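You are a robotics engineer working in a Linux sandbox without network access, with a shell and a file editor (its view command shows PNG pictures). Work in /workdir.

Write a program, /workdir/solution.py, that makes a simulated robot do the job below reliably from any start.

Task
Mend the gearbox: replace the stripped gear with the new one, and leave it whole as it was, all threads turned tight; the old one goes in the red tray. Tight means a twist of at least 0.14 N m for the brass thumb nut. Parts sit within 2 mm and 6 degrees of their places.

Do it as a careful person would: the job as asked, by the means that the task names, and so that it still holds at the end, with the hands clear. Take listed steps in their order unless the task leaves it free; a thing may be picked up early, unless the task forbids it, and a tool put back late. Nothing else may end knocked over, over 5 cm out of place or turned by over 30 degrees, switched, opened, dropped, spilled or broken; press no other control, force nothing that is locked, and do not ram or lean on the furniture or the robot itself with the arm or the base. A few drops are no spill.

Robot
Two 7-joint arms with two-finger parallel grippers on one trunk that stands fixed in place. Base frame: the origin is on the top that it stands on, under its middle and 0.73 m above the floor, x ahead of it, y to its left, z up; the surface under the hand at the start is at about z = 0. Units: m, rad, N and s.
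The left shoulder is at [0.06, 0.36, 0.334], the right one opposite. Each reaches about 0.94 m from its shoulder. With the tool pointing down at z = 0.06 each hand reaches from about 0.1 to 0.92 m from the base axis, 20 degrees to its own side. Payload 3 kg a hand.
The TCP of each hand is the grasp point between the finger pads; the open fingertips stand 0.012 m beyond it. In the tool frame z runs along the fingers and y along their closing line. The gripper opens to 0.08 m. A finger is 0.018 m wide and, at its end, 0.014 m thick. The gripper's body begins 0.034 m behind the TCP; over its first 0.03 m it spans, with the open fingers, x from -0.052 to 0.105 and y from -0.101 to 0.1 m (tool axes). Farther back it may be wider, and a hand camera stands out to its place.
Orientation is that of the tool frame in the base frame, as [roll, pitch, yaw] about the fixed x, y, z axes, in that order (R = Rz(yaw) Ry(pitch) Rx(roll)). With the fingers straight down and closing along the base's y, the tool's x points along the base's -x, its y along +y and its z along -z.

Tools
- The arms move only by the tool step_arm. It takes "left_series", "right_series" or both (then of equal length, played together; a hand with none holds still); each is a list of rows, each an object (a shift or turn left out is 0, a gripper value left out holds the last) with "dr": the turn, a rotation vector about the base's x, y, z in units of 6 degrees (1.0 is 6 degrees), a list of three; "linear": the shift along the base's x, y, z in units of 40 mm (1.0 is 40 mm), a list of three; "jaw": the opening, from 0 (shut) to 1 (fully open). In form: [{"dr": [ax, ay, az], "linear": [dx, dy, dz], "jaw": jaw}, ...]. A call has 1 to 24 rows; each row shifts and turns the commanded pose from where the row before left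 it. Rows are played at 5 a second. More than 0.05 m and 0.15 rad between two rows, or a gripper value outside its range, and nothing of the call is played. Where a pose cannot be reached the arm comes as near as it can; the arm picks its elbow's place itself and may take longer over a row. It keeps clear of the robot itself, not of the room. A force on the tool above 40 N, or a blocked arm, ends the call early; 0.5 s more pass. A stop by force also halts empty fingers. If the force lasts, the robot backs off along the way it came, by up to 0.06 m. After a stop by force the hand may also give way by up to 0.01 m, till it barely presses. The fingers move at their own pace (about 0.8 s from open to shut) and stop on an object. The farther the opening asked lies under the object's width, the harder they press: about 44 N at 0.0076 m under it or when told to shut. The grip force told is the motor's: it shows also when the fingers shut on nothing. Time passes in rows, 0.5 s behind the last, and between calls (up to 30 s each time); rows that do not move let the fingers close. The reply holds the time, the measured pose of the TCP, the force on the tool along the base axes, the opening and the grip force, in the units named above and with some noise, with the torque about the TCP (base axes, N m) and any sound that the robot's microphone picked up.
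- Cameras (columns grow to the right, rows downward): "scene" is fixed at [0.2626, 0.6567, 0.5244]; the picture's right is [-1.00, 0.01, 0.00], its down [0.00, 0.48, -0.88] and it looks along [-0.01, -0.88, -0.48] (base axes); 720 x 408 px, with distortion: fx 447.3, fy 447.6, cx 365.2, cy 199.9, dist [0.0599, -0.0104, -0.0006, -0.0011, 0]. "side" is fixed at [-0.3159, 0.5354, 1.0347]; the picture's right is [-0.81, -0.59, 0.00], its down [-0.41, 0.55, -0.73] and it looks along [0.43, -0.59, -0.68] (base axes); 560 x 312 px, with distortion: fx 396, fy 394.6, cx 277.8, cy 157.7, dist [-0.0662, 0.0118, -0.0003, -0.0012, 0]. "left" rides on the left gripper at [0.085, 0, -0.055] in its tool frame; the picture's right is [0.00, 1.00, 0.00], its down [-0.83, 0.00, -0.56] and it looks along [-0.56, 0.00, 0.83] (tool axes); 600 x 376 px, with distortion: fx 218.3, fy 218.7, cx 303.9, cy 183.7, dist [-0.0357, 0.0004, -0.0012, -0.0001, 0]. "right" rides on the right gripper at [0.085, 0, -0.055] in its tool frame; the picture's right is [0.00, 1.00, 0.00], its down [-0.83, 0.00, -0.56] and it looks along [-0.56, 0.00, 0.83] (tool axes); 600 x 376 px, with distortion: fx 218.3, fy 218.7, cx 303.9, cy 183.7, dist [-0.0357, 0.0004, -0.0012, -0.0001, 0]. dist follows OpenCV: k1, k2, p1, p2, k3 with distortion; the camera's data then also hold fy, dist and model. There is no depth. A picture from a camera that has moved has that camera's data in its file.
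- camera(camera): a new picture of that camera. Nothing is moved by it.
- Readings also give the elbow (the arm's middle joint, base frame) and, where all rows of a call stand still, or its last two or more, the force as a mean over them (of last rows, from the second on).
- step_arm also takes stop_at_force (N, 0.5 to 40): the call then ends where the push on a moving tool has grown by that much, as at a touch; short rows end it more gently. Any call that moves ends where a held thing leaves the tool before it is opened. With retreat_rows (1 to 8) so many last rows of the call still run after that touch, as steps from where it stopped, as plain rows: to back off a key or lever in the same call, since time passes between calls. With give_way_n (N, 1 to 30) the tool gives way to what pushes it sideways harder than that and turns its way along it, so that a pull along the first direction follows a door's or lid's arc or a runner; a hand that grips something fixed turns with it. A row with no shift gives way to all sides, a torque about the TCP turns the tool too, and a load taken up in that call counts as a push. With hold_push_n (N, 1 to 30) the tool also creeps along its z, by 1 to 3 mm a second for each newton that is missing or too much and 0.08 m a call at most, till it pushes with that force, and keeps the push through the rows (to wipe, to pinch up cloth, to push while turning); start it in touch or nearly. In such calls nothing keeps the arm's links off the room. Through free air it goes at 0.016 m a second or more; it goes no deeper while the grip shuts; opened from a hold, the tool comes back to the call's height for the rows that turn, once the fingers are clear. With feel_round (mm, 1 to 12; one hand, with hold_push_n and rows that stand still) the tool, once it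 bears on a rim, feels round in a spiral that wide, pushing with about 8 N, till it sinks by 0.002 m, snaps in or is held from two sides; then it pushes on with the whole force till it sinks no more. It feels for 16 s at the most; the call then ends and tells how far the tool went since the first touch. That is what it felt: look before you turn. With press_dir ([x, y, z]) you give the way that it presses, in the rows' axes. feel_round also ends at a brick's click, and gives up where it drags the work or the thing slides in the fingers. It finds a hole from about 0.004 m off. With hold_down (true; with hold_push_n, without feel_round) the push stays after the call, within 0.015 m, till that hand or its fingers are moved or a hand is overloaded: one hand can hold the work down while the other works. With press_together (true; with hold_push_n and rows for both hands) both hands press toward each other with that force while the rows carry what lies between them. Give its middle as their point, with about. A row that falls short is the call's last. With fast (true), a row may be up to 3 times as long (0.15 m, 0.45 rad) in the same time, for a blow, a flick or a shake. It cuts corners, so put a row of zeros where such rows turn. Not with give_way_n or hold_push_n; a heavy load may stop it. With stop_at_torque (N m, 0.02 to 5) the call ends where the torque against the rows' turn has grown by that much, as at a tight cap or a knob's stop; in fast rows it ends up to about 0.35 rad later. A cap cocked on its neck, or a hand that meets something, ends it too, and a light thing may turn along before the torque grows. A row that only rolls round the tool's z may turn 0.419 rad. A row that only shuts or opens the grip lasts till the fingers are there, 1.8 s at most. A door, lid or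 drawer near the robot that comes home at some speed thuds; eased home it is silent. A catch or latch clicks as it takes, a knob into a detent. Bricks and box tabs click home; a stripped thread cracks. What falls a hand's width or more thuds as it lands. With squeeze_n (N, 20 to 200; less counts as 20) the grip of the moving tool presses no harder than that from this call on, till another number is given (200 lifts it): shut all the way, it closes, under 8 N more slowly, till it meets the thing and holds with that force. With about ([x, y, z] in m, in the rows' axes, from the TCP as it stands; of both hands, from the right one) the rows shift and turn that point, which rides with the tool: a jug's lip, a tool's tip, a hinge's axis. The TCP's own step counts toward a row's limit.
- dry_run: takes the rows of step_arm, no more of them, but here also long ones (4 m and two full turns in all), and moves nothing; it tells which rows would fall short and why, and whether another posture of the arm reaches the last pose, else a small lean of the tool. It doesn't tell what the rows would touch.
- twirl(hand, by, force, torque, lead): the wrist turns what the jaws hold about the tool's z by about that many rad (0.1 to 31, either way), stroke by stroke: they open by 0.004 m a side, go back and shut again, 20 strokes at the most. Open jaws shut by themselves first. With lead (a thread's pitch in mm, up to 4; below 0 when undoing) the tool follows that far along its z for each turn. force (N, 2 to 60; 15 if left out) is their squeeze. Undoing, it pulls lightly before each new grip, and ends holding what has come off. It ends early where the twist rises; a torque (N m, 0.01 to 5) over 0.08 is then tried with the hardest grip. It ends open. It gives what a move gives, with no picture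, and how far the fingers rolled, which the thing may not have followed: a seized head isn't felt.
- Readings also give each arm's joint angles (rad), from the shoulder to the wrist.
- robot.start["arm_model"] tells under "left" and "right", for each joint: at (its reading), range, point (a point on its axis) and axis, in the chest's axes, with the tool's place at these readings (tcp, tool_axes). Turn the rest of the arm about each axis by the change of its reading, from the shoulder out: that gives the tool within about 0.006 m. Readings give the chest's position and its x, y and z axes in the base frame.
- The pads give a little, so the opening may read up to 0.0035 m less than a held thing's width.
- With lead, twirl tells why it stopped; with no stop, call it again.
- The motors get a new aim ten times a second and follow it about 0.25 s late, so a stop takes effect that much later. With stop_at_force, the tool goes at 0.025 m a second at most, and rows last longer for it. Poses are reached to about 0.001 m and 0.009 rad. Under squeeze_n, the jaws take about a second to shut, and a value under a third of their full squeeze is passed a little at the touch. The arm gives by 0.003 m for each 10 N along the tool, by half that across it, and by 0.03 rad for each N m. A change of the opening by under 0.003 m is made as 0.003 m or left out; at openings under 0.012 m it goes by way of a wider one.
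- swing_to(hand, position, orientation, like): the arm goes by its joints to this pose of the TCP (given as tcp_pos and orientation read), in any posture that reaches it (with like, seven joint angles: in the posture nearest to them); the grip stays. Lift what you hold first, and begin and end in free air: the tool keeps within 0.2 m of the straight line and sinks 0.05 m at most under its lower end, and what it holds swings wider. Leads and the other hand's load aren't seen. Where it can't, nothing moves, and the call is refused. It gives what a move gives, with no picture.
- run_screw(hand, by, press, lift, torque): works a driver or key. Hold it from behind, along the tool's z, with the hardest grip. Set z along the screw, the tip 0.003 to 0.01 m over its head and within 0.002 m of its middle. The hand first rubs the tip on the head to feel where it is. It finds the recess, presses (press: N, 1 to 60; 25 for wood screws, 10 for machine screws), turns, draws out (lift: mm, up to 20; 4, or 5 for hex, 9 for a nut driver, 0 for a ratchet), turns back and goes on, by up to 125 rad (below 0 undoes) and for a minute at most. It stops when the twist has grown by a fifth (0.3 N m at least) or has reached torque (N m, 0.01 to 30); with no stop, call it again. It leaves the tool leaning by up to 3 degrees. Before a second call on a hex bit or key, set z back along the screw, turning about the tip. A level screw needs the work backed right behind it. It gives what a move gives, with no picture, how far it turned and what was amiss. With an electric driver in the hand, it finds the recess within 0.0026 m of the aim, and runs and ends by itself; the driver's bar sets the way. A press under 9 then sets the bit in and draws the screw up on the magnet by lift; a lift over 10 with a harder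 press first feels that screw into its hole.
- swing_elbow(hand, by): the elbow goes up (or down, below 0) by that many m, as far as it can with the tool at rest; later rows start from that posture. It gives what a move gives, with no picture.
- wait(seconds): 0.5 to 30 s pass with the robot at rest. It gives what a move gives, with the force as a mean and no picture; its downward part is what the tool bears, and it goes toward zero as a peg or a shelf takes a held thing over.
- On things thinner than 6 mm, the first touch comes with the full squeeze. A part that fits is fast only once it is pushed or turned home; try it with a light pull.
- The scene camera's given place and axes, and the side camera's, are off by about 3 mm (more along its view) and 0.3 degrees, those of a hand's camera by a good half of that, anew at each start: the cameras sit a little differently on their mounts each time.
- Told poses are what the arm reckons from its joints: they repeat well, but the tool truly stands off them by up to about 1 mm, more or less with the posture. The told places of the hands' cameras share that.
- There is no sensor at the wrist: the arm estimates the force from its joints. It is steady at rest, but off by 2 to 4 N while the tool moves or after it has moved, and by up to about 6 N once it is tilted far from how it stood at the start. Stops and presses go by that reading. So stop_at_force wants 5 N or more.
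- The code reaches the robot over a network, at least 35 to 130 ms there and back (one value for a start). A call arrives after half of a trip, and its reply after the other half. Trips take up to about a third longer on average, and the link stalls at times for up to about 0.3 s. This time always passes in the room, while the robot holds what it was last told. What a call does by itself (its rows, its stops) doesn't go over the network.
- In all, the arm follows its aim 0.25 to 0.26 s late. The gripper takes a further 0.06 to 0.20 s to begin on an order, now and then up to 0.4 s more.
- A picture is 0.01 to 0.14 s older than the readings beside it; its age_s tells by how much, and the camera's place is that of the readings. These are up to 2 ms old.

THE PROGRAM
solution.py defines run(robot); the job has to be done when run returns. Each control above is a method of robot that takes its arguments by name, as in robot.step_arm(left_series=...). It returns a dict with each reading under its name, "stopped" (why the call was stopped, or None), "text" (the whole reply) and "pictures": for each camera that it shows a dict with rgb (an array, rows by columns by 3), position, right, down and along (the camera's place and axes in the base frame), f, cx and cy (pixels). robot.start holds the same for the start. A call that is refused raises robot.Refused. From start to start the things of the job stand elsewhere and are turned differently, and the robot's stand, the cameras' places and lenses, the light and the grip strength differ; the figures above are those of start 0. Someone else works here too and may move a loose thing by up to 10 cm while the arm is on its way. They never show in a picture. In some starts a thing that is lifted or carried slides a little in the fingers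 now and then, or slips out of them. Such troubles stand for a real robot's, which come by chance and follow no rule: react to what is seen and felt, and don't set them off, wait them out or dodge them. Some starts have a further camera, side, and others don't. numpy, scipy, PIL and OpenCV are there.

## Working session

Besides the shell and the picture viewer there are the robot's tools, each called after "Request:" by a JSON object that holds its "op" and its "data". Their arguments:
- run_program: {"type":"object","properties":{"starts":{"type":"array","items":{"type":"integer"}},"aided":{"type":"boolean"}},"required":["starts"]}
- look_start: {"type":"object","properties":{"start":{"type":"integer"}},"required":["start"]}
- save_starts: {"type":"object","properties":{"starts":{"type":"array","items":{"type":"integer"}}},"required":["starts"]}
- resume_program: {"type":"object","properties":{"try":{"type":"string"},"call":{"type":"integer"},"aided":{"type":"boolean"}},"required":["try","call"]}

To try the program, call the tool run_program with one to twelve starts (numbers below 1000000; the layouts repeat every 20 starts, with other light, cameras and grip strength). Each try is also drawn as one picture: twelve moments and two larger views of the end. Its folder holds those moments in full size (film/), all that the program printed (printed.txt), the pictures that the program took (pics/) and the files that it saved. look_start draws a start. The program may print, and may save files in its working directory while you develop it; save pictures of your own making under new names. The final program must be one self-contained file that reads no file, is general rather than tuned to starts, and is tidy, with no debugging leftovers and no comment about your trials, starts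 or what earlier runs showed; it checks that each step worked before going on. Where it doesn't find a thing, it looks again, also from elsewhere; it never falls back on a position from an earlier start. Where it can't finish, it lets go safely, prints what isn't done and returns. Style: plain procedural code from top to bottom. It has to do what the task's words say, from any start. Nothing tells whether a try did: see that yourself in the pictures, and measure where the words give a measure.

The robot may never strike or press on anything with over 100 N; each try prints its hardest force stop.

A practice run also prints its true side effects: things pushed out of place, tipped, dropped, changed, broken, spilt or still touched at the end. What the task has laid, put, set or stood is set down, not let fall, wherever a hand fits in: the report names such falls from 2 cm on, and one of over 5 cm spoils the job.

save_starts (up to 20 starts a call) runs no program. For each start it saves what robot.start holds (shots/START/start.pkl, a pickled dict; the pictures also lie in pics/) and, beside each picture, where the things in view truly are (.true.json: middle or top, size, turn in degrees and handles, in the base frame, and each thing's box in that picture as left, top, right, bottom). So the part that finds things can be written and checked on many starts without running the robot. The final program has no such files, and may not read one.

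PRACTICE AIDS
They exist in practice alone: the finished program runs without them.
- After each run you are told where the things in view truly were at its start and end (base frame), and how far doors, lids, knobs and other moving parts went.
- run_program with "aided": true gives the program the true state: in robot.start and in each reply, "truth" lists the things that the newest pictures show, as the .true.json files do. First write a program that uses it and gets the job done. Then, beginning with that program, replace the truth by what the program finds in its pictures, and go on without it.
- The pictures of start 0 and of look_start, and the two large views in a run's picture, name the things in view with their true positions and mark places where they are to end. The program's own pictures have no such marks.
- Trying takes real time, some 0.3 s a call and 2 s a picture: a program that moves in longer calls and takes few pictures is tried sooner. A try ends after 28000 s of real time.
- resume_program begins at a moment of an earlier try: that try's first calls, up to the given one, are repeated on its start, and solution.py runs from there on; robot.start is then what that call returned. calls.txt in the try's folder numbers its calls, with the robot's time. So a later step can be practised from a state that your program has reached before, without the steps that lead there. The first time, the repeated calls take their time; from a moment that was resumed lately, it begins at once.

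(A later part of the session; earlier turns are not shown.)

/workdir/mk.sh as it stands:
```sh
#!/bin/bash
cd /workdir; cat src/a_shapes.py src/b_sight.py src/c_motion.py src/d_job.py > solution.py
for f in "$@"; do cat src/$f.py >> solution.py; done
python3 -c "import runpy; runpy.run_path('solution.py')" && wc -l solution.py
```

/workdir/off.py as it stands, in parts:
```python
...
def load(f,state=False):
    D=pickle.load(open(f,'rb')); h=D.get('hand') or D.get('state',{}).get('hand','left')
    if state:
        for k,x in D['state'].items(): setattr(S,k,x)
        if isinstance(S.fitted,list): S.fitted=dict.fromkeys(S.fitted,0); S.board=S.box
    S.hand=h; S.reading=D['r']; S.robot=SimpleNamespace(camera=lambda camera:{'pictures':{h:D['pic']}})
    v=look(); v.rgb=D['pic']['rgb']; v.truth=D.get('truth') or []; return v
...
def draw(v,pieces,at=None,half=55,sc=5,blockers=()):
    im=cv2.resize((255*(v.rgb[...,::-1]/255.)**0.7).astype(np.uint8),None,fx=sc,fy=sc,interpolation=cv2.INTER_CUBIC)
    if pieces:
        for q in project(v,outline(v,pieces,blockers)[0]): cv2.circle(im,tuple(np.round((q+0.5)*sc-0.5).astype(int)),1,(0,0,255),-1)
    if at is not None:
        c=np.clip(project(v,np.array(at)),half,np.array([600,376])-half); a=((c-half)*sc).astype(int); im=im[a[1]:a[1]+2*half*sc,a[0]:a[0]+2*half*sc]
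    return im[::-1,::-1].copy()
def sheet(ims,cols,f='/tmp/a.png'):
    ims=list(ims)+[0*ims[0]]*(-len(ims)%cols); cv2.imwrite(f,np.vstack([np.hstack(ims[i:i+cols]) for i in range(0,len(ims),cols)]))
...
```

Request:
{"op": "resume_program", "data": {"try": "037_start318", "call": 209, "aided": true}}

```text
start 318: the program ran to its end; ended at 365 s after 0 calls; force stops 0; side effects: none; picture: runs/040_start318/film.png
truly, at the start (base frame, m): gear middle [0.335, -0.161, 0.025], turned 75.0 degrees; gearbox lid middle [0.263, -0.064, 0.076], turned -90.0 degrees; brass thumb nut middle [0.309, -0.041, 0.076], turned -90.0 degrees; brass thumb nut middle [0.217, -0.093, 0.076], turned -90.0 degrees; swing knob middle [0.253, -0.053, 0.104], turned -90.0 degrees; scrap top [0.263, 0.202, 0.013], turned -90.0 degrees; gearbox leaflet middle [0.496, -0.082, 0.133], turned -85.0 degrees; yellow t-shirt middle [0.479, -0.453, 0.035], its own corners (two of the hem, then the upper outer ends) [[0.56, -0.458, 0.002], [0.484, -0.476, 0.001], [0.463, -0.355, 0.001], [0.54, -0.526, 0.003]], the middle of its top edge [0.387, -0.4, 0.002], 17% lying open; blue shorts middle [0.502, 0.333, 0.033], its own corners (two of the hem, then the upper outer ends) [[0.554, 0.324, 0.001], [0.549, 0.441, 0.001], [0.441, 0.455, 0.003], [0.414, 0.306, 0.003]], the middle of its top edge [0.486, 0.411, 0.001], 18% lying open; motor on its stand middle [0.26, 0.001, 0.061], turned -90.0 degrees; repair board middle [0.263, -0.058, 0.005], turned -90.0 degrees; red tray middle [0.263, 0.202, 0.02], turned -90.0 degrees
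truly, at the end (base frame, m): gear middle [0.335, -0.161, 0.025], turned 75.0 degrees; gearbox lid middle [0.241, -0.231, 0.02], turned -163.0 degrees; brass thumb nut middle [0.323, -0.308, 0.016], turned -130.0 degrees; brass thumb nut middle [0.293, -0.368, 0.016], turned 120.0 degrees; swing knob middle [0.337, -0.233, 0.022], turned -29.0 degrees; stripped gear middle [0.253, -0.053, 0.067], turned -90.0 degrees; scrap top [0.263, 0.202, 0.013], turned -90.0 degrees; motor on its stand middle [0.26, 0.001, 0.061], turned -90.0 degrees; repair board middle [0.263, -0.058, 0.005], turned -90.0 degrees; gearbox leaflet middle [0.496, -0.082, 0.133], turned -85.0 degrees; red tray middle [0.263, 0.202, 0.02], turned -90.0 degrees
time_s: 365.0
left_tcp_pos: [0.4999, 0.3598, 0.5599]
left_orientation: [3.141, 0.0, 3.142]
left_contact_force: [-0.7, -2.0, 2.8]
left_moment: [0.18, -0.14, 0.0]
left_gripper_width: 0.0382
left_finger_force: 0.0
left_joint angles: [-0.068, -0.335, 0.054, 1.841, 0.017, 1.635, -0.017]
left_elbow: [0.034, 0.354, 0.6599]
right_tcp_pos: [0.2511, -0.0512, 0.0823]
right_orientation: [-3.14, 0.004, -1.046]
right_contact_force: [-1.1, -2.1, 1.5]
right_moment: [0.04, -0.14, 0.0]
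right_gripper_width: 0.0378
right_finger_force: 0.0
right_joint angles: [1.405, 0.077, -0.358, 2.833, 0.129, 0.234, -1.173]
right_elbow: [0.1049, -0.2651, 0.6431]
right joints allow a turn about the tool's z of: [4.014, -2.443]
stopped: None
```

Request:
{"op": "resume_program", "data": {"try": "037_start318", "call": 258, "aided": true}}

```text
start 318: the program ran to its end; ended at 451 s after 0 calls; force stops 1, the hardest at 40 N; side effects: none; picture: runs/041_start318/film.png
truly, at the start (base frame, m): gear middle [0.335, -0.161, 0.025], turned 75.0 degrees; gearbox lid middle [0.263, -0.064, 0.076], turned -90.0 degrees; brass thumb nut middle [0.309, -0.041, 0.076], turned -90.0 degrees; brass thumb nut middle [0.217, -0.093, 0.076], turned -90.0 degrees; swing knob middle [0.253, -0.053, 0.104], turned -90.0 degrees; scrap top [0.263, 0.202, 0.013], turned -90.0 degrees; gearbox leaflet middle [0.496, -0.082, 0.133], turned -85.0 degrees; yellow t-shirt middle [0.479, -0.453, 0.035], its own corners (two of the hem, then the upper outer ends) [[0.56, -0.458, 0.002], [0.484, -0.476, 0.001], [0.463, -0.355, 0.001], [0.54, -0.526, 0.003]], the middle of its top edge [0.387, -0.4, 0.002], 17% lying open; blue shorts middle [0.502, 0.333, 0.033], its own corners (two of the hem, then the upper outer ends) [[0.554, 0.324, 0.001], [0.549, 0.441, 0.001], [0.441, 0.455, 0.003], [0.414, 0.306, 0.003]], the middle of its top edge [0.486, 0.411, 0.001], 18% lying open; motor on its stand middle [0.26, 0.001, 0.061], turned -90.0 degrees; repair board middle [0.263, -0.058, 0.005], turned -90.0 degrees; red tray middle [0.263, 0.202, 0.02], turned -90.0 degrees
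truly, at the end (base frame, m): gear middle [0.335, -0.161, 0.025], turned 75.0 degrees; gearbox lid middle [0.241, -0.231, 0.02], turned -163.0 degrees; brass thumb nut middle [0.323, -0.308, 0.016], turned -130.0 degrees; brass thumb nut middle [0.293, -0.368, 0.016], turned 120.0 degrees; swing knob middle [0.337, -0.233, 0.022], turned -29.0 degrees; stripped gear middle [0.253, -0.053, 0.067], turned -90.0 degrees; scrap top [0.263, 0.202, 0.013], turned -90.0 degrees; gearbox leaflet middle [0.496, -0.082, 0.133], turned -85.0 degrees; yellow t-shirt middle [0.479, -0.453, 0.035], its own corners (two of the hem, then the upper outer ends) [[0.56, -0.458, 0.002], [0.484, -0.476, 0.001], [0.463, -0.355, 0.001], [0.54, -0.526, 0.003]], the middle of its top edge [0.387, -0.4, 0.002], 17% lying open; repair board middle [0.263, -0.058, 0.005], turned -90.0 degrees; motor on its stand middle [0.26, 0.001, 0.061], turned -90.0 degrees
time_s: 450.9
left_tcp_pos: [0.3602, -0.2797, 0.2998]
left_orientation: [3.14, -0.449, 3.138]
left_contact_force: [-0.8, -1.3, 2.5]
left_moment: [0.06, -0.24, 0.18]
left_gripper_width: 0.0796
left_finger_force: 0.1
left_joint angles: [0.599, 0.84, 0.735, 1.087, -0.11, 1.548, 1.199]
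left_elbow: [0.257, 0.159, 0.4989]
left hand out of reach, approached as far as the arm can: row 1 (row 1: the arm would meet the other arm; short by 0.036 m and 0.0 rad)
right_tcp_pos: [0.5001, -0.3603, 0.5594]
right_orientation: [-3.138, 0.002, -3.141]
right_contact_force: [0.9, -1.2, 0.1]
right_moment: [-0.07, -0.07, 0.1]
right_gripper_width: 0.08
right_finger_force: 0.0
right_joint angles: [-0.065, -0.337, 0.052, 1.843, 0.014, 1.632, -0.016]
right_elbow: [0.0339, -0.3541, 0.6601]
left joints allow a turn about the tool's z of: [0.0, 0.0]
stops so far: 1, the hardest at 40 N
stopped: None
```

```bash
cd /workdir && ./mk.sh >/dev/null; cat lg.sh; W=190 ./lg.sh 038_start318 519 1130 | grep -v " play \|fit \|in_reach\|blobs\|swing\|still_there.*True\|sink" | cut -c1-185 | head -150
```

```text
#!/bin/bash
# lg.sh run from to [all]
awk -v a=${2:-0} -v b=${3:-9999} '{ if ($1+0>0) t=$1+0; if (t>=a && t<=b && NF) print }' runs/$1/printed.txt | sed 's/hardest press of base, trunk or arm so far/PRESS/; s/stopped in row \([0-9]*\) ([a-z]* hand): /STOP\1 /; s/the force on the tool changed by as much.*/force/; s/  */ /g' | { if [ -n "$4" ]; then cat; else grep -v -E ' play [0-9]+ <.*[0-9]$| play .*PRESS: [0-9]+ N$|in_reach.*True'; fi; } | cut -c1-${W:-200}
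 519.7 look 44 <251.2 -53.2 120.7 y-1.007 t0.013v> w 38.2 gear[252, -53, 67] y115.0 t0 lid[262, -65, 77] y-90.0 t0
 519.7 check_seated lid #44
 519.7 ===== put_on first nut
 519.7 pick first nut left
 519.7 . choose_grasp first nut left -> <337.2 -188.3 23.4 y-0.121 t0.000v> 
 526.4 . look 45 <337.4 -188.2 83.4 y-0.125 t0.003v> w 38.2 nut[338, -188, 16] y-125.0 t0
 530.4 . look 46 <337.2 -188.4 23.4 y-0.125 t0.003v> w 38.2 nut[338, -188, 16] y-125.0 t0
 532.7 look 47 <337.2 -188.0 43.0 y-0.124 t0.012v> w 19.9 held first nut <337.3 -188.0 28.7 y-2.344 t0.002> nut[338, -188, 36] y-122.0 t1
 532.7 held_squarely #47 -> True 
 532.7 thread_on first nut
Setback: the first nut slipped out of the fingers.
 535.1 search first nut
 535.1 . inspect first nut [320.7, -103.3, 20.0]
 547.0 .. look 48 <320.8 -103.1 83.4 y2.439 t0.000v> w 80.0 lid[262, -65, 77] y-90.0 t0
 551.3 .. look 49 <321.1 -103.7 124.2 y-1.041 t0.006v> w 80.0 
 551.3 .. recognise first nut [228.0, -160.0, 8.0] -> (<234.0 -156.9 22.9 y-3.138 t0.005v> 1.674)
 551.3 .. recognise first nut [428.0, -88.0, 56.0] -> (<433.2 -92.0 42.9 y0.004 t0.020> 0.5375)
 551.3 . inspect -> True cpu 5.2
 551.3 pick first nut left
 557.6 . choose_grasp first nut left -> <235.4 -158.6 29.1 y2.288 t0.450v> 
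 568.2 . look 50 <235.7 -158.5 89.3 y2.291 t0.447v> w 37.4 nut[235, -157, 16] y-64.0 t180
 572.9 . look 51 <235.4 -158.7 28.8 y2.294 t0.445v> w 37.4 nut[235, -157, 16] y-64.0 t180 knob[188, -188, 22] y176.0 t0
 575.4 look 52 <235.9 -158.5 49.0 y2.294 t0.445v> w 19.5 held first nut <234.6 -157.1 43.4 y-3.136 t0.005v> nut[234, -156, 37] y-72.0 t177 knob[188, -188, 22] y176.0 t0
 575.4 held_squarely #52 -> False 
 575.4 set_down
 575.4 . choose_spot -> <251.4 -218.7 27.6 y-0.098 t0.800v> cpu 10.7
Setback: the first nut slipped out of the fingers.
 591.7 search first nut
 591.7 . inspect first nut [243.2, -189.8, 20.0]
 598.6 .. look 53 <243.7 -189.9 85.7 y-1.234 t0.005v> w 79.6 
 603.9 .. look 54 <243.0 -190.0 84.9 y0.362 t0.002v> w 79.6 
 603.9 .. recognise first nut [280.0, -124.0, 24.0] -> (<277.9 -124.9 29.2 y3.140 t0.022v> 1.215)
 603.9 .. recognise first nut [300.0, -120.0, 8.0] -> (<282.1 -122.3 25.2 y3.141 t0.065v> 1.02)
 603.9 . inspect -> False cpu 5.0
 611.4 . look 55 <359.7 -40.0 300.7 y-0.001 t0.450v> w 79.6 
 612.7 . look 56 <360.1 -139.8 299.5 y-0.001 t0.450v> w 79.6 
 612.7 . recognise first nut [280.0, -124.0, 8.0] -> (<278.8 -122.3 9.1 y0.003 t0.022> 1.265)
 612.7 . recognise first nut [292.0, -356.0, 32.0] -> (<291.5 -369.1 7.1 y-0.003 t0.006> 1.266)
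 612.7 . recognise first nut [292.0, -384.0, 8.0] -> (<291.0 -374.0 1.3 y0.000 t0.004> 1.567)
 612.7 . recognise first nut [292.0, -336.0, 64.0] -> (<293.3 -346.7 40.5 y0.001 t0.010> 0.9739)
 612.7 . inspect first nut [279.0, -122.3, 17.1]
 627.8 .. look 57 <278.3 -121.8 125.5 y-1.127 t0.003v> w 79.6 
 631.3 .. look 58 <279.1 -121.8 125.3 y0.472 t0.003v> w 79.6 
 631.3 .. recognise first nut [284.0, -124.0, 16.0] -> (<281.8 -128.7 11.8 y1.892 t0.804> 1.214)
 631.3 . inspect -> False cpu 2.6
 636.2 . look 59 <359.4 -179.9 300.3 y-0.002 t0.452v> w 79.6 
 637.5 . look 60 <360.9 -279.4 300.5 y0.000 t0.452v> w 79.6 
 637.5 . recognise first nut [276.0, -120.0, 8.0] -> (<278.6 -125.6 12.1 y0.005 t0.033> 1.396)
 637.5 . recognise first nut [292.0, -364.0, 32.0] -> (<292.4 -369.1 8.2 y-0.000 t0.026> 1.251)
 637.5 . recognise first nut [284.0, -140.0, 72.0] -> (<282.6 -129.0 23.7 y3.141 t0.015v> 0.9216)
 637.5 . recognise first nut [292.0, -384.0, 8.0] -> (<284.1 -370.6 11.5 y-0.055 t1.570> 1.318)
 637.5 . inspect first nut [278.8, -125.8, 20.1]
 659.8 .. look 61 <280.3 -125.6 83.9 y1.953 t0.004v> w 79.6 lid[262, -65, 77] y-90.0 t0 nut[280, -123, 20] y36.0 t154
 664.3 .. look 62 <279.1 -125.4 124.3 y-1.131 t0.003v> w 79.6 
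 664.3 .. recognise first nut [280.0, -120.0, 16.0] -> (<279.3 -122.6 29.5 y3.127 t0.048v> 1.264)
 664.3 . inspect -> False cpu 2.5
 670.1 . look 63 <360.4 140.5 298.8 y0.006 t0.450v> w 79.6 
 672.2 . look 64 <361.0 40.4 300.1 y0.003 t0.450v> w 79.6 
 672.2 . recognise first nut [292.0, -356.0, 32.0] -> (<291.5 -363.4 12.3 y-0.003 t0.016> 1.431)
 672.2 . recognise first nut [288.0, -388.0, 8.0] -> (<290.9 -373.3 21.7 y3.139 t0.008v> 1.473)
 672.2 . recognise first nut [292.0, -332.0, 48.0] -> (<292.3 -347.6 23.1 y0.005 t0.023> 1.221)
 672.2 . recognise first nut [280.0, -120.0, 32.0] -> (<279.7 -119.6 12.5 y0.004 t0.015> 1.063)
 672.2 . recognise first nut [292.0, -312.0, 64.0] -> (<293.2 -327.3 38.0 y0.003 t0.013> 1.138)
 672.2 . inspect first nut [292.2, -347.7, 31.1]
 692.5 .. look 65 <292.1 -348.3 85.4 y-1.238 t0.005v> w 79.6 nut[292, -369, 16] y24.0 t0
 697.9 .. look 66 <291.6 -347.9 85.2 y0.363 t0.002v> w 79.6 nut[292, -369, 16] y24.0 t0
 697.9 .. recognise first nut [284.0, -364.0, 32.0] -> (<291.7 -369.3 8.8 y-0.007 t0.008> 1.346)
 697.9 .. recognise first nut [304.0, -376.0, 8.0] -> (<291.6 -369.6 8.9 y-0.003 t0.027> 1.408)
 697.9 .. recognise first nut [356.0, -380.0, 80.0] -> (<357.5 -385.4 90.4 y-3.141 t0.016v> 0.9955)
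 697.9 . inspect -> False cpu 7.5
 697.9 . inspect first nut [293.1, -327.4, 45.9]
 712.2 .. look 67 <292.9 -327.8 85.0 y-1.224 t0.003v> w 79.6 
 717.5 .. look 68 <293.4 -327.3 84.8 y0.374 t0.000v> w 79.6 
 717.5 .. recognise first nut [288.0, -364.0, 32.0] -> (<292.3 -369.1 8.6 y0.001 t0.017> 1.446)
 717.5 .. recognise first nut [304.0, -380.0, 8.0] -> (<292.0 -369.2 8.9 y0.004 t0.008> 1.399)
 717.5 . inspect -> False cpu 5.2
 717.5 . inspect first nut [279.7, -119.5, 20.5]
 727.1 .. look 69 <279.3 -118.7 124.7 y-0.722 t0.004v> w 79.6 lid[262, -65, 77] y-90.0 t0
 730.6 .. look 70 <279.4 -120.0 124.6 y-2.320 t0.003v> w 79.6 lid[262, -65, 77] y-90.0 t0
 730.6 .. recognise first nut [280.0, -120.0, 16.0] -> (<279.5 -122.6 9.1 y-0.001 t0.017> 1.25)
 730.6 . inspect -> False cpu 2.5
 738.1 . look 71 <279.7 -39.8 300.5 y0.006 t0.450v> w 79.6 
 739.6 . look 72 <279.5 -139.5 299.9 y0.003 t0.450v> w 79.6 
 739.6 . recognise first nut [280.0, -124.0, 16.0] -> (<279.7 -122.4 8.6 y0.003 t0.029> 1.302)
 739.6 . recognise first nut [288.0, -360.0, 32.0] -> (<292.1 -369.8 7.9 y0.002 t0.017> 1.382)
 739.6 . recognise first nut [292.0, -384.0, 8.0] -> (<292.1 -369.8 7.9 y0.002 t0.017> 1.382)
 739.6 . recognise first nut [284.0, -340.0, 56.0] -> (<289.1 -354.1 24.7 y0.003 t0.018> 1.255)
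 739.6 . recognise first nut [280.0, -320.0, 80.0] -> (<284.1 -337.2 72.1 y3.141 t0.032v> 0.8022)
 739.6 . inspect first nut [279.5, -122.3, 16.6]
 757.3 .. look 73 <279.0 -121.3 126.3 y-1.130 t0.000v> w 79.6 
 760.8 .. look 74 <279.8 -122.2 125.1 y0.473 t0.002v> w 79.6 
 760.8 .. recognise first nut [284.0, -124.0, 16.0] -> (<280.2 -123.0 8.0 y0.005 t0.033> 1.2)
 760.8 . inspect -> False cpu 2.6
 760.8 . inspect first nut [289.1, -354.3, 32.7]
 770.2 .. look 75 <288.3 -353.5 84.7 y-1.246 t0.004v> w 79.6 nut[292, -369, 16] y24.0 t0
 775.5 .. look 76 <288.6 -353.8 85.4 y0.356 t0.005v> w 79.6 nut[292, -369, 16] y24.0 t0
 775.5 .. recognise first nut [284.0, -364.0, 32.0] -> (<291.8 -369.1 9.2 y0.007 t0.004> 1.397)
 775.5 .. recognise first nut [304.0, -376.0, 8.0] -> (<291.7 -369.1 9.2 y-0.007 t0.003> 1.384)
 775.5 .. recognise first nut [356.0, -384.0, 80.0] -> (<354.1 -390.1 76.4 y1.052 t0.817> 0.8608)
 775.5 . inspect -> False cpu 7.5
Setback: the first nut was not found.
 775.5 search first nut
 785.8 . look 77 <359.9 -39.1 300.8 y0.002 t0.452v> w 79.6 
 787.1 . look 78 <360.0 -140.1 300.6 y-0.001 t0.452v> w 79.6 
 787.1 . recognise first nut [280.0, -124.0, 8.0] -> (<280.0 -122.3 9.8 y-0.004 t0.014> 1.331)
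 787.1 . recognise first nut [292.0, -356.0, 32.0] -> (<291.4 -370.1 6.5 y-0.007 t0.006> 1.363)
 787.1 . recognise first nut [292.0, -384.0, 8.0] -> (<291.3 -373.3 19.9 y3.139 t0.004v> 1.474)
 787.1 . recognise first nut [292.0, -336.0, 64.0] -> (<293.8 -346.7 40.8 y-0.006 t0.002> 0.9783)
 787.1 . recognise first nut [296.0, -316.0, 88.0] -> (<294.3 -330.4 65.2 y-0.000 t0.006> 0.7432)
 787.1 . inspect first nut [279.9, -122.2, 17.8]
 804.6 .. look 79 <279.5 -122.3 124.3 y-1.128 t0.003v> w 79.6 
 808.1 .. look 80 <280.0 -122.0 124.9 y0.472 t0.005v> w 79.6 
 808.1 .. recognise first nut [280.0, -124.0, 16.0] -> (<282.6 -128.3 11.3 y2.143 t0.811> 1.22)
 808.1 . inspect -> False cpu 2.6
 813.1 . look 81 <359.4 -179.4 299.4 y-0.000 t0.448v> w 79.6 
 814.4 . look 82 <359.6 -280.4 299.5 y0.003 t0.449v> w 79.6 
 814.4 . recognise first nut [280.0, -124.0, 24.0] -> (<279.9 -125.4 12.5 y0.003 t0.020> 1.466)
 814.4 . recognise first nut [292.0, -364.0, 32.0] -> (<292.0 -369.2 8.2 y-0.003 t0.008> 1.171)
 814.4 . recognise first nut [296.0, -344.0, 80.0] -> (<294.9 -356.3 56.7 y0.002 t0.025> 0.8156)
 814.4 . recognise first nut [292.0, -384.0, 8.0] -> (<294.4 -362.7 10.4 y-1.904 t0.792> 1.195)
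 814.4 . inspect first nut [279.8, -125.5, 20.5]
 836.3 .. look 83 <279.4 -126.0 83.6 y1.955 t0.003v> w 79.6 lid[262, -65, 77] y-90.0 t0 nut[280, -123, 20] y36.0 t154
 847.2 .. look 84 <279.9 -125.6 125.2 y-1.132 t0.002v> w 79.6 
 847.2 .. recognise first nut [276.0, -124.0, 16.0] -> (<279.3 -122.4 29.1 y3.131 t0.054v> 1.286)
 847.2 . inspect -> False cpu 2.7
 853.2 . look 85 <359.6 139.9 299.3 y0.004 t0.456v> w 79.6 
 858.5 . look 86 <359.6 39.1 299.4 y-0.002 t0.452v> w 79.6 
 858.5 . recognise first nut [292.0, -356.0, 32.0] -> (<292.0 -364.4 10.5 y-0.001 t0.037> 1.371)
 858.5 . recognise first nut [292.0, -388.0, 8.0] -> (<292.3 -375.3 18.8 y3.142 t0.004v> 1.442)
 858.5 . recognise first nut [284.0, -116.0, 32.0] -> (<279.9 -118.2 13.1 y0.006 t0.033> 1.064)
 858.5 . recognise first nut [292.0, -320.0, 56.0] -> (<293.1 -334.6 31.8 y-0.001 t0.010> 1.131)
 858.5 . recognise first nut [292.0, -300.0, 72.0] -> (<293.6 -315.2 47.6 y0.001 t0.007> 0.8757)
 858.5 . inspect first nut [293.0, -334.6, 39.8]
 877.8 .. look 87 <292.9 -334.2 85.0 y-1.231 t0.001v> w 79.6 
 883.1 .. look 88 <292.5 -334.6 84.7 y0.371 t0.004v> w 79.6 
 883.1 .. recognise first nut [288.0, -364.0, 32.0] -> (<292.0 -368.9 8.9 y-0.002 t0.013> 1.422)
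 883.1 .. recognise first nut [304.0, -380.0, 8.0] -> (<292.0 -369.0 9.0 y-0.005 t0.012> 1.424)
 883.1 .. recognise first nut [356.0, -376.0, 80.0] -> (<358.2 -382.4 77.1 y1.035 t0.815> 0.9294)
 883.1 . inspect -> False cpu 7.7
 883.1 . inspect first nut [279.9, -117.9, 21.0]
 895.3 .. look 89 <279.4 -118.0 124.7 y-0.728 t0.003v> w 79.6 lid[262, -65, 77] y-90.0 t0
 898.9 .. look 90 <279.4 -117.5 124.8 y-2.325 t0.004v> w 79.6 lid[262, -65, 77] y-90.0 t0
 898.9 .. recognise first nut [280.0, -128.0, 8.0] -> (<275.1 -127.4 12.5 y0.875 t0.794> 1.22)
 898.9 . inspect -> False cpu 2.5
 906.4 . look 91 <280.0 -39.5 300.6 y0.007 t0.448v> w 79.6 
 908.4 . look 92 <279.5 -139.0 300.3 y0.002 t0.450v> w 79.6 
 908.4 . recognise first nut [280.0, -124.0, 8.0] -> (<275.6 -116.5 16.3 y-1.081 t0.807> 1.375)
 908.4 . recognise first nut [288.0, -356.0, 32.0] -> (<291.5 -369.6 7.4 y-0.004 t0.008> 1.363)
 908.4 . recognise first nut [292.0, -384.0, 8.0] -> (<291.5 -369.6 7.4 y-0.004 t0.008> 1.363)
 908.4 . recognise first nut [284.0, -336.0, 64.0] -> (<286.5 -347.1 40.3 y0.001 t0.021> 0.9331)
```

```bash
cd /workdir && grep -n "wait" runs/037_start301/calls.txt; for d in runs/036_start* runs/037_start*; do echo -n "$(basename $d):$(grep -c wait $d/calls.txt) "; done; echo; grep -h "passed its limit" runs/0[23]*_start*/printed.txt | cut -c1-200 | head
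```

```text
036_start200:0 036_start202:0 036_start204:0 036_start206:0 036_start208:0 036_start209:0 036_start210:0 036_start211:0 036_start212:0 036_start213:0 037_start301:0 037_start303:0 037_start305:0 037_start307:0 037_start314:0 037_start315:0 037_start316:0 037_start317:0 037_start318:5 037_start319:0 
  73.8 ..     play 12 <187.4 -88.0 27.3 y-1.180 t0.002v> lag 0.0 F [3.0, 2.0, 1.7] M -0.04 w 19.3 44.0 stopped in row 9 (left hand): the force on the tool passed its limit at 40 N (the readings
  95.5 ..     play 12 <323.5 -217.2 27.2 y-0.259 t0.005v> lag 0.0 F [0.0, -1.7, 0.9] M 0.06 w 19.2 45.3 stopped in row 9 (left hand): the force on the tool passed its limit at 40 N (the readings are f
stopped in row 1 (right hand): the force on the tool passed its limit at 40 N (the readings are from after the stop); the commanded pose is now the measured one
stopped: stopped in row 1 (right hand): the force on the tool passed its limit at 40 N (the readings are from after the stop); the commanded pose is now the measured one
```

```bash
cd /workdir && W=190 ./lg.sh 038_start318 909 1450 | grep -v " play \|fit \|in_reach\|blobs\|swing\|still_there.*True\|sink\|recognise first nut .2[89].\.0, -3\|w 79.6 $\|tighten" | cut -c1-200 | head -90
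```

```text
 930.3 .. recognise first nut [284.0, -124.0, 16.0] -> (<282.2 -128.5 11.3 y1.908 t0.811> 1.203)
 930.3 . inspect -> False cpu 2.5
Setback: the first nut was not found.
 930.3 search first nut
 937.3 . recognise first nut [280.0, -124.0, 8.0] -> (<280.2 -115.7 15.8 y-1.672 t0.813> 1.315)
 937.3 . inspect first nut [279.6, -121.4, 21.3]
 959.2 .. recognise first nut [276.0, -120.0, 24.0] -> (<283.7 -128.9 12.0 y2.118 t0.792> 1.165)
 959.2 . inspect -> False cpu 2.5
 965.3 . recognise first nut [280.0, -124.0, 16.0] -> (<279.9 -124.1 9.4 y0.003 t0.042> 1.435)
 965.3 . inspect first nut [279.7, -124.4, 17.4]
 982.6 .. look 101 <279.5 -126.3 83.4 y1.953 t0.005v> w 79.6 lid[262, -65, 77] y-90.0 t0 nut[280, -123, 20] y36.0 t154
 993.2 .. recognise first nut [280.0, -124.0, 16.0] -> (<279.5 -122.2 9.5 y-0.001 t0.038> 1.397)
 993.2 . inspect -> True cpu 2.7
 993.2 pick first nut left
 997.0 . choose_grasp first nut left -> <280.0 -124.4 29.1 y1.802 t0.450v> 
1008.0 . look 103 <280.0 -123.8 89.7 y1.796 t0.450v> w 37.4 lid[262, -65, 77] y-90.0 t0 nut[280, -123, 20] y36.0 t154
1013.0 . look 104 <279.3 -124.0 28.9 y1.796 t0.449v> w 37.4 nut[280, -123, 20] y36.0 t154
1015.3 look 105 <279.5 -123.0 48.7 y1.802 t0.449v> w 19.5 held first nut <279.0 -121.4 28.1 y0.002 t0.002> lid[262, -64, 77] y-90.0 t0 nut[279, -123, 39] y33.0 t154
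1015.3 held_squarely #105 -> False 
1015.3 set_down
1015.3 . choose_spot -> <263.2 -261.9 30.0 y-2.042 t0.450v> cpu 1.1
1024.6 . look 106 <263.5 -262.1 99.3 y-2.046 t0.448v> w 19.5 held first nut <262.8 -263.4 78.6 y2.436 t0.047> nut[263, -262, 90] y173.0 t154
1024.6 . held_squarely #106 -> False 
1024.6 . stand <263.2 -261.9 30.1 y-2.042 t0.450v>
1032.7 .. look 107 <263.3 -261.9 64.1 y-2.048 t0.447v> w 37.4 nut[262, -268, 16] y180.0 t180
1032.7 pick first nut left
1032.7 . choose_grasp first nut left -> <264.6 -263.6 23.4 y-2.039 t0.000v> 
1039.4 . look 108 <264.5 -262.6 83.1 y-2.041 t0.005v> w 37.4 nut[262, -268, 16] y180.0 t180
1043.2 . look 109 <263.6 -265.0 23.6 y-2.041 t0.005v> w 37.4 nut[262, -268, 16] y180.0 t180
1045.5 look 110 <263.3 -265.2 43.5 y-2.032 t0.005v> w 19.9 held first nut <263.2 -265.4 29.3 y2.444 t0.000> nut[262, -268, 36] y174.0 t180
1045.5 held_squarely #110 -> True 
1045.5 thread_on first nut
1053.3 . look 111 <307.2 -41.0 104.8 y0.554 t0.005v> w 19.5 held first nut <307.4 -40.8 90.6 y-1.254 t0.001> gear[252, -53, 67] y115.0 t0 lid[262, -64, 77] y-90.0 t0 nut[310, -39, 95] y-36.0
1053.3 . held_squarely #111 0.009 -> True 
1053.3 . work_in first nut <307.7 -41.7 92.9 y0.553 t0.000v> 0.0035
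1062.3 .. feel_for_pin
1067.0 . work_in -> True 
1067.0 screw_down first nut
1069.8 . look 112 <305.1 -42.6 120.7 y0.554 t0.005v> w 38.2 lid[262, -65, 77] y-90.0 t0 nut[308, -41, 76] y-36.0 t180
1069.8 . check_seated first nut #112 0.006
1156.9 look 113 <307.9 -41.4 119.7 y-0.184 t0.002v> w 38.2 lid[263, -64, 77] y-90.0 t0 nut[308, -42, 76] y-22.0 t180
1156.9 check_seated first nut #113
1159.4 . look 114 <307.9 -42.0 164.0 y-1.006 t0.003v> w 38.2 
1161.0 . look 115 <308.1 -42.0 164.5 y0.603 t0.005v> w 38.2 
Setback: the first nut does not sit in its place.
1161.0 search first nut
1161.0 . inspect first nut [307.8, -41.7, 69.0]
1167.0 .. look 116 <307.6 -41.5 124.8 y-1.004 t0.004v> w 80.0 lid[263, -64, 77] y-90.0 t0 nut[308, -42, 76] y-22.0 t180
1171.2 .. look 117 <307.9 -42.0 125.1 y2.481 t0.005v> w 80.0 lid[263, -64, 77] y-90.0 t0 nut[308, -42, 76] y-22.0 t180
1171.2 .. recognise first nut [308.0, -40.0, 72.0] -> (<307.8 -42.2 83.3 y-3.133 t0.004v> 1.443)
1171.2 .. recognise first nut [280.0, -24.0, 32.0] -> (<267.2 -8.5 95.7 y0.003 t0.006> 0.2783)
1171.2 . inspect -> True cpu 4.1
1171.2 pick first nut left
1177.7 . choose_grasp first nut left -> <309.3 -43.8 89.3 y2.319 t0.450v> 
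1181.2 . look 118 <308.8 -43.9 149.5 y2.317 t0.450v> w 37.1 nut[308, -42, 76] y-22.0 t180
1185.1 . look 119 <309.2 -44.5 89.2 y2.317 t0.448v> w 37.1 gear[252, -53, 67] y115.0 t0 lid[263, -64, 77] y-90.0 t0 nut[308, -42, 76] y-22.0 t180
1187.7 look 120 <309.2 -44.0 109.8 y2.317 t0.448v> w 19.1 held first nut <307.7 -42.4 103.9 y-3.133 t0.004v> gear[252, -53, 67] y114.0 t0 lid[262, -64, 77] y-90.0 t0 nut[307, -42, 96] y-25.0
1187.7 held_squarely #120 -> False 
1187.7 set_down
1187.7 . choose_spot -> <252.3 -219.1 27.8 y-0.098 t0.800v> cpu 9.4
1209.5 . look 121 <254.1 -218.2 97.8 y-0.100 t0.805v> w 19.1 held first nut <249.3 -217.3 93.7 y0.730 t1.239v> nut[242, -217, 91] y-134.0 t108
1209.5 . held_squarely #121 -> False 
1209.5 . stand <252.3 -219.1 27.5 y-0.098 t0.800v>
1217.8 .. search first nut
1217.8 ... inspect first nut [247.9, -218.2, 23.5]
1226.9 .... look 122 <248.5 -218.9 85.1 y-1.240 t0.004v> w 79.6 nut[244, -218, 19] y-96.0 t90
1232.2 .... look 123 <248.0 -217.8 85.1 y0.358 t0.006v> w 79.6 nut[244, -218, 19] y-96.0 t90
1232.2 .... recognise first nut [248.0, -220.0, 16.0] -> (<250.9 -219.4 19.1 y3.002 t1.555> 1.526)
1232.2 ... inspect -> True cpu 2.2
1232.2 pick first nut left
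1236.1 . choose_grasp first nut left -> <236.6 -218.5 25.4 y0.057 t0.300v> 
1241.9 . look 124 <236.8 -218.9 85.6 y0.057 t0.302v> w 37.8 nut[244, -218, 19] y-96.0 t90
1245.9 . look 125 <235.8 -219.3 25.1 y0.072 t0.304v> w 37.8 nut[244, -218, 19] y-96.0 t90 knob[188, -188, 22] y176.0 t0
1248.6 look 126 <236.5 -219.3 45.8 y0.072 t0.302v> w 19.5 held first nut <250.7 -218.3 40.1 y3.015 t1.553> nut[245, -219, 40] y-88.0 t91 knob[188, -188, 22] y176.0 t0
1248.6 held_squarely #126 -> False 
1248.6 set_down
1248.6 . choose_spot -> <245.6 -234.2 27.7 y0.450 t0.750v> 
1256.5 . look 127 <246.3 -234.4 97.4 y0.446 t0.745v> w 19.5 held first nut <248.3 -233.5 82.2 y-2.749 t0.541> nut[246, -235, 87] y0.0 t31
1256.5 . held_squarely #127 -> False 
1256.5 . stand <245.6 -234.2 27.6 y0.450 t0.750v>
1264.8 .. look 128 <245.9 -234.2 63.6 y0.448 t0.744v> w 37.4 nut[249, -233, 16] y3.0 t0
1264.8 pick first nut left
1264.8 . choose_grasp first nut left -> <248.3 -233.3 26.9 y-2.049 t0.000v> 
1275.6 . look 129 <248.6 -231.8 87.0 y-2.044 t0.003v> w 37.4 nut[249, -233, 16] y3.0 t0
1279.6 . look 130 <250.1 -231.3 26.6 y-2.044 t0.005v> w 37.4 nut[249, -233, 16] y3.0 t0
1281.9 look 131 <248.9 -231.0 46.2 y-2.044 t0.004v> w 20.3 held first nut <248.8 -231.1 31.7 y-2.746 t0.003> nut[248, -233, 36] y3.0 t0
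1281.9 held_squarely #131 -> True 
1281.9 thread_on first nut
1289.7 . look 132 <306.7 -41.6 104.7 y0.552 t0.002v> w 20.3 held first nut <306.8 -41.5 90.2 y-0.151 t0.004> gear[252, -53, 67] y114.0 t0 lid[262, -64, 77] y-90.0 t0 nut[309, -40, 94] y151.0
1289.7 . held_squarely #132 0.009 -> True 
```

```bash
cd /workdir && cat > /tmp/h1.py <<'EOF'
exec(open('/workdir/off.py').read())
ims=[]
for n in (53,54,57,58,61,62,69,70,79,80,83,84):
    v=load('/workdir/runs/038_start318/v%03d.pkl'%n,True)
    im=draw(v,[],at=[0.280,-0.123,0.02],half=32,sc=5); cv2.putText(im,str(n),(5,22),0,0.7,(0,255,255),2); ims.append(im)
sheet(ims,4)
EOF
python3 /tmp/h1.py
```

```text
(no output)
```

View /tmp/a.png

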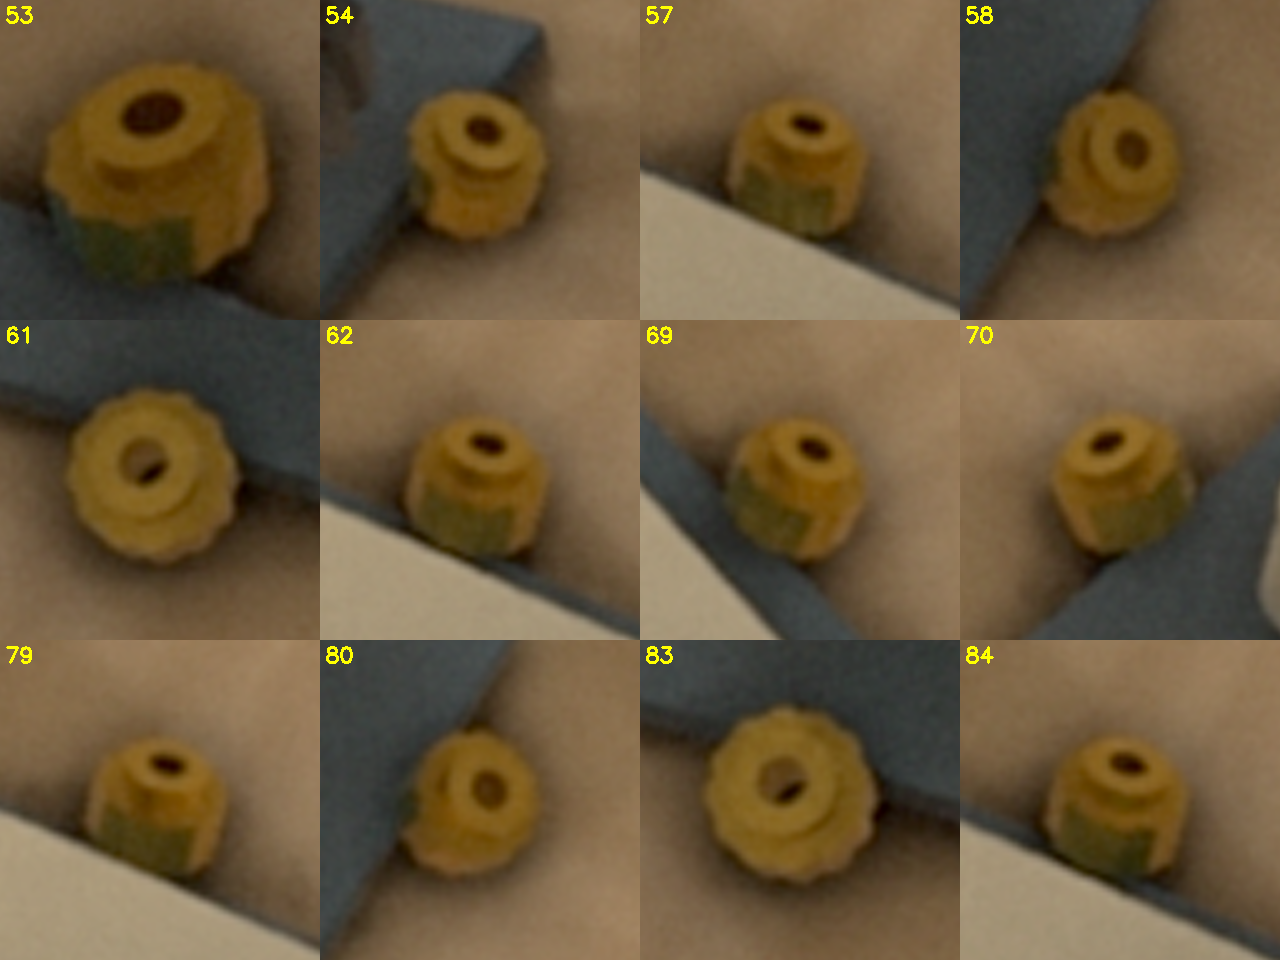

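```bash
cd /workdir && awk 'NR>=95 && NR<=200 {printf "%s:%s%s ", $1,$2,($4=="step_arm"?"":"("$4")")}' runs/037_start301/calls.txt; echo; python3 - <<'EOF'
import cv2,glob,json,numpy as np
fs=sorted(glob.glob('/workdir/runs/037_start301/pics/*.png'))[4:]
calls=[l.split() for l in open('/workdir/runs/037_start301/calls.txt') if 'camera' in l]
for f,c in zip(fs,calls):
    j=json.load(open(f[:-4]+'.json')); p=np.array(j['position']); R=np.array([j['right'],j['down'],j['along']]).T
    tool=R@np.array([[0,1,0],[-0.83,0,-0.56],[-0.56,0,0.83]]); tcp=p-tool@[0.085,0,-0.055]
    print(f.split('/')[-1][:-4],c[0],c[1],(tcp*1e3).round().astype(int).tolist(),end=' | ')
EOF
```

```text
95:180.7 96:180.8(camera) 97:183.3 98:185.9 99:186.8 100:187.8 101:188.8 102:188.9(camera) 103:194.3 104:196.2 105:197.3 106:197.4(camera) 107:198.7 108:200.9 109:201.7 110:202.5 111:203.7 112:206.7 113:210.6 114:211.4 115:212.4 116:215.4 117:218.8 118:219.7 119:220.5 120:221.3 121:222.1 122:223.1 123:226.9 124:231.1 125:231.9 126:232.7 127:233.5 128:234.7 129:237.8 130:241.3 131:242.5 132:245.5 133:248.9 134:249.7 135:250.9 136:253.9 137:257.6 138:258.4 139:259.4 140:262.4 141:265.8 142:266.8 143:269.8 144:270.6 145:271.5 146:274.9 147:275.7 148:276.5 149:277.9 150:280.9 151:281.8 152:283.0 153:284.2(dry_run) 154:287.8 155:290.6 156:290.7(camera) 157:293.5 158:296.0 159:296.8 160:298.0 161:299.0 162:299.1(camera) 163:301.2 164:302.3 165:302.4(camera) 166:303.6 167:305.9 168:307.1 169:309.1 170:310.0(dry_run) 171:312.0 172:314.9 173:315.0(camera) 174:317.8 175:320.3 176:321.1 177:322.1 178:323.1 179:323.2(camera) 180:324.5 181:325.4 182:327.5(swing_to) 183:329.5(swing_to) 184:334.9 185:336.6 186:336.7(camera) 187:338.1 188:338.2(camera) 189:339.8 190:339.9(camera) 191:341.3 192:341.4(camera) 193:342.9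 194:343.7 195:344.5 196:346.1(swing_to) 197:350.6 198:351.9 199:352.0(camera) 200:353.2 
007_left 6 6.3 [359, -40, 299] | 009_left 8 7.7 [360, -140, 299] | 013_left 11 11.7 [250, -51, 150] | 015_left 13 13.3 [250, -52, 149] | 017_left 15 14.8 [250, -52, 149] | 019_left 17 16.3 [250, -51, 149] | 030_left 26 41.0 [152, -224, 85] | 035_left 30 49.0 [179, -188, 84] | 039_left 33 65.1 [252, -52, 159] | 055_left 46 82.1 [337, -173, 97] | 063_left 52 90.3 [336, -173, 61] | 068_left 56 99.3 [307, -42, 134] | 117_left 96 180.8 [292, -323, 94] | 124_left 102 188.9 [292, -323, 61] | 129_left 106 197.4 [215, -93, 133] | 186_left 156 290.7 [187, -174, 94] | 192_left 162 299.1 [187, -174, 58] | 195_left 165 302.4 [251, -52, 135] | 204_left 173 315.0 [262, -233, 98] | 210_left 179 323.2 [262, -233, 63] | 218_right 186 336.7 [252, -52, 149] | 220_right 188 338.2 [251, -52, 149] | 222_right 190 339.9 [251, -52, 150] | 224_right 192 341.4 [252, -51, 149] | 232_right 199 352.0 [253, -51, 131] | 237_right 204 360.4 [253, -50, 138] | 242_right 208 365.8 [262, 198, 163] | 248_right 214 376.7 [262, 198, 78] | 258_left 223 396.3 [151, -223, 88] | 261_left 226 400.2 [151, -223, 29] | 264_left 229 403.0 [151, -222, 49] | 269_left 233 410.7 [335, -277, 107] | 275_left 239 418.9 [336, -278, 75] | 279_left 243 424.3 [336, -278, 100] | 282_left 246 428.1 [335, -278, 39] | 286_left 249 430.5 [336, -278, 60] | 289_left 252 435.0 [252, -51, 143] | 323_left 285 462.0 [249, -52, 116] | 327_left 289 467.8 [262, -233, 88] | 330_left 292 471.8 [262, -234, 28] | 333_left 295 474.4 [262, -234, 48] | 337_left 298 479.4 [250, -53, 113] | 362_left 323 499.9 [250, -53, 120] | 367_left 327 507.1 [290, -322, 83] | 370_left 330 510.8 [290, -322, 23] | 373_left 333 513.6 [290, -322, 43] | 377_left 337 522.6 [306, -40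, 104] | 396_left 355 543.3 [308, -38, 124] | 444_left 400 630.2 [306, -41, 119] | 449_left 405 642.9 [187, -173, 83] | 452_left 408 646.6 [187, -174, 23] | 455_left 411 649.6 [187, -174, 43] | 462_left 417 661.6 [189, -163, 85] | 466_left 421 666.9 [190, -163, 84] | 472_left 427 683.4 [187, -166, 83] | 475_left 430 687.4 [187, -166, 23] | 478_left 433 689.7 [187, -166, 42] | 483_left 437 701.6 [212, -91, 104] | 501_left 455 723.0 [214, -91, 124] | 550_left 502 811.0 [213, -92, 119] | 554_left 506 816.8 [335, -173, 87] | 558_left 509 820.5 [335, -172, 26] | 561_left 512 823.1 [335, -171, 46] | 564_left 515 827.7 [249, -52, 131] | 587_left 538 848.0 [249, -51, 143] | 
```

```bash
cd /workdir && cat > solution.py <<'EOF'
def run(robot):
    print('\n'.join(l[:250] for l in robot.start['text'].split('\n') if not l.startswith(('chest', 'right', 'left joints', 'left_elbow', 'left_joint'))))
EOF
awk 'NR>=406 && NR<=418 {printf "%s:%s%s ", $1,$2,($4=="step_arm"?"":"("$4")")}' runs/037_start301/calls.txt
```

```text
406:644.5 407:646.5 408:646.6(camera) 409:648.3 410:649.5 411:649.6(camera) 412:651.9 413:653.5 414:653.7(dry_run) 415:658.4 416:661.5 417:661.6(camera) 418:661.7(dry_run) 
```

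Request:
{"op": "resume_program", "data": {"try": "037_start301", "call": 412, "aided": true}}

```text
start 301: the program ran to its end; ended at 652 s after 0 calls; force stops 1, the hardest at 40 N; side effects: none; picture: runs/042_start301/film.png
truly, at the start (base frame, m): gear middle [0.152, -0.224, 0.016], turned 31.0 degrees; gearbox lid middle [0.263, -0.064, 0.076], turned -90.0 degrees; brass thumb nut middle [0.309, -0.041, 0.076], turned -90.0 degrees; brass thumb nut middle [0.217, -0.093, 0.076], turned -90.0 degrees; swing knob middle [0.253, -0.053, 0.104], turned -90.0 degrees; scrap top [0.263, 0.202, 0.013], turned -90.0 degrees; yellow t-shirt middle [0.479, -0.453, 0.035], its own corners (two of the hem, then the upper outer ends) [[0.56, -0.457, 0.002], [0.484, -0.476, 0.001], [0.463, -0.355, 0.001], [0.54, -0.526, 0.003]], the middle of its top edge [0.388, -0.4, 0.002], 17% lying open; gearbox leaflet middle [0.501, -0.069, 0.133], turned -97.0 degrees; motor on its stand middle [0.26, 0.001, 0.061], turned -90.0 degrees
truly, at the end (base frame, m): gear middle [0.25, -0.052, 0.067], turned 97.0 degrees; gearbox lid middle [0.26, -0.064, 0.076], turned -90.0 degrees; brass thumb nut middle [0.307, -0.041, 0.076], turned -5.0 degrees; brass thumb nut middle [0.189, -0.167, 0.016], turned 88.0 degrees; swing knob middle [0.337, -0.172, 0.022], turned -43.0 degrees; stripped gear middle [0.261, 0.198, 0.029], turned 37.0 degrees; scrap top [0.262, 0.203, 0.013], turned -90.0 degrees; repair board middle [0.262, -0.057, 0.005], turned -90.0 degrees; motor on its stand middle [0.259, 0.002, 0.061], turned -91.0 degrees; gearbox leaflet middle [0.501, -0.069, 0.133], turned -97.0 degrees; red tray middle [0.262, 0.203, 0.02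], turned -90.0 degrees; yellow t-shirt middle [0.479, -0.453, 0.035], its own corners (two of the hem, then the upper outer ends) [[0.56, -0.457, 0.002], [0.484, -0.476, 0.001], [0.463, -0.355, 0.001], [0.54, -0.526, 0.003]], the middle of its top edge [0.388, -0.4, 0.002], 17% lying open
time_s: 651.9
left_tcp_pos: [0.1904, -0.1631, 0.1495]
left_orientation: [3.14, -0.002, -0.883]
left_contact_force: [1.3, 0.0, -0.7]
left_moment: [-0.12, 0.22, -0.13]
left_gripper_width: 0.0
left_finger_force: 33.6
heard: thud
stops so far: 1, the hardest at 40 N
stopped in row 9 (left hand): the held thing left the tool; the commanded pose is now the measured one
```

Request:
{"op": "resume_program", "data": {"try": "037_start301", "call": 158, "aided": true}}

```text
start 301: the program ran to its end; ended at 296 s after 0 calls; force stops 1, the hardest at 40 N; side effects: gb nut1 is still touched; picture: runs/043_start301/film.png
truly, at the start (base frame, m): gear middle [0.152, -0.224, 0.016], turned 31.0 degrees; gearbox lid middle [0.263, -0.064, 0.076], turned -90.0 degrees; brass thumb nut middle [0.309, -0.041, 0.076], turned -90.0 degrees; brass thumb nut middle [0.217, -0.093, 0.076], turned -90.0 degrees; swing knob middle [0.253, -0.053, 0.104], turned -90.0 degrees; scrap top [0.263, 0.202, 0.013], turned -90.0 degrees; yellow t-shirt middle [0.479, -0.453, 0.035], its own corners (two of the hem, then the upper outer ends) [[0.56, -0.457, 0.002], [0.484, -0.476, 0.001], [0.463, -0.355, 0.001], [0.54, -0.526, 0.003]], the middle of its top edge [0.388, -0.4, 0.002], 17% lying open; gearbox leaflet middle [0.501, -0.069, 0.133], turned -97.0 degrees; motor on its stand middle [0.26, 0.001, 0.061], turned -90.0 degrees
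truly, at the end (base frame, m): gear middle [0.152, -0.224, 0.016], turned 31.0 degrees; gearbox lid middle [0.261, -0.063, 0.077], turned -91.0 degrees; brass thumb nut middle [0.292, -0.322, 0.016], turned -149.0 degrees; brass thumb nut middle [0.189, -0.175, 0.016], turned 84.0 degrees; swing knob middle [0.337, -0.172, 0.022], turned -43.0 degrees; scrap top [0.263, 0.203, 0.013], turned -90.0 degrees; repair board middle [0.263, -0.057, 0.005], turned -90.0 degrees; motor on its stand middle [0.259, 0.002, 0.061], turned -91.0 degrees; gearbox leaflet middle [0.501, -0.069, 0.133], turned -97.0 degrees; red tray middle [0.263, 0.203, 0.02], turned -90.0 degrees; yellow t-shirt middle [0.479, -0.453, 0.035], its own corners (two of the hem, then the upper outer ends) [[0.56, -0.457, 0.002], [0.484, -0.476, 0.001], [0.463, -0.355, 0.001], [0.54, -0.526, 0.003]], the middle of its top edge [0.388, -0.4, 0.002], 17% lying open
time_s: 296.0
left_tcp_pos: [0.1881, -0.1738, 0.0235]
left_orientation: [3.142, -0.004, 1.853]
left_contact_force: [0.6, 0.1, 1.1]
left_moment: [-0.1, 0.1, -0.04]
left_gripper_width: 0.0194
left_finger_force: 43.6
stops so far: 1, the hardest at 40 N
stopped in row 10 (left hand): the force on the tool changed by as much as was asked; the commanded pose now lies on the row's line, as far along as the tool got
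```

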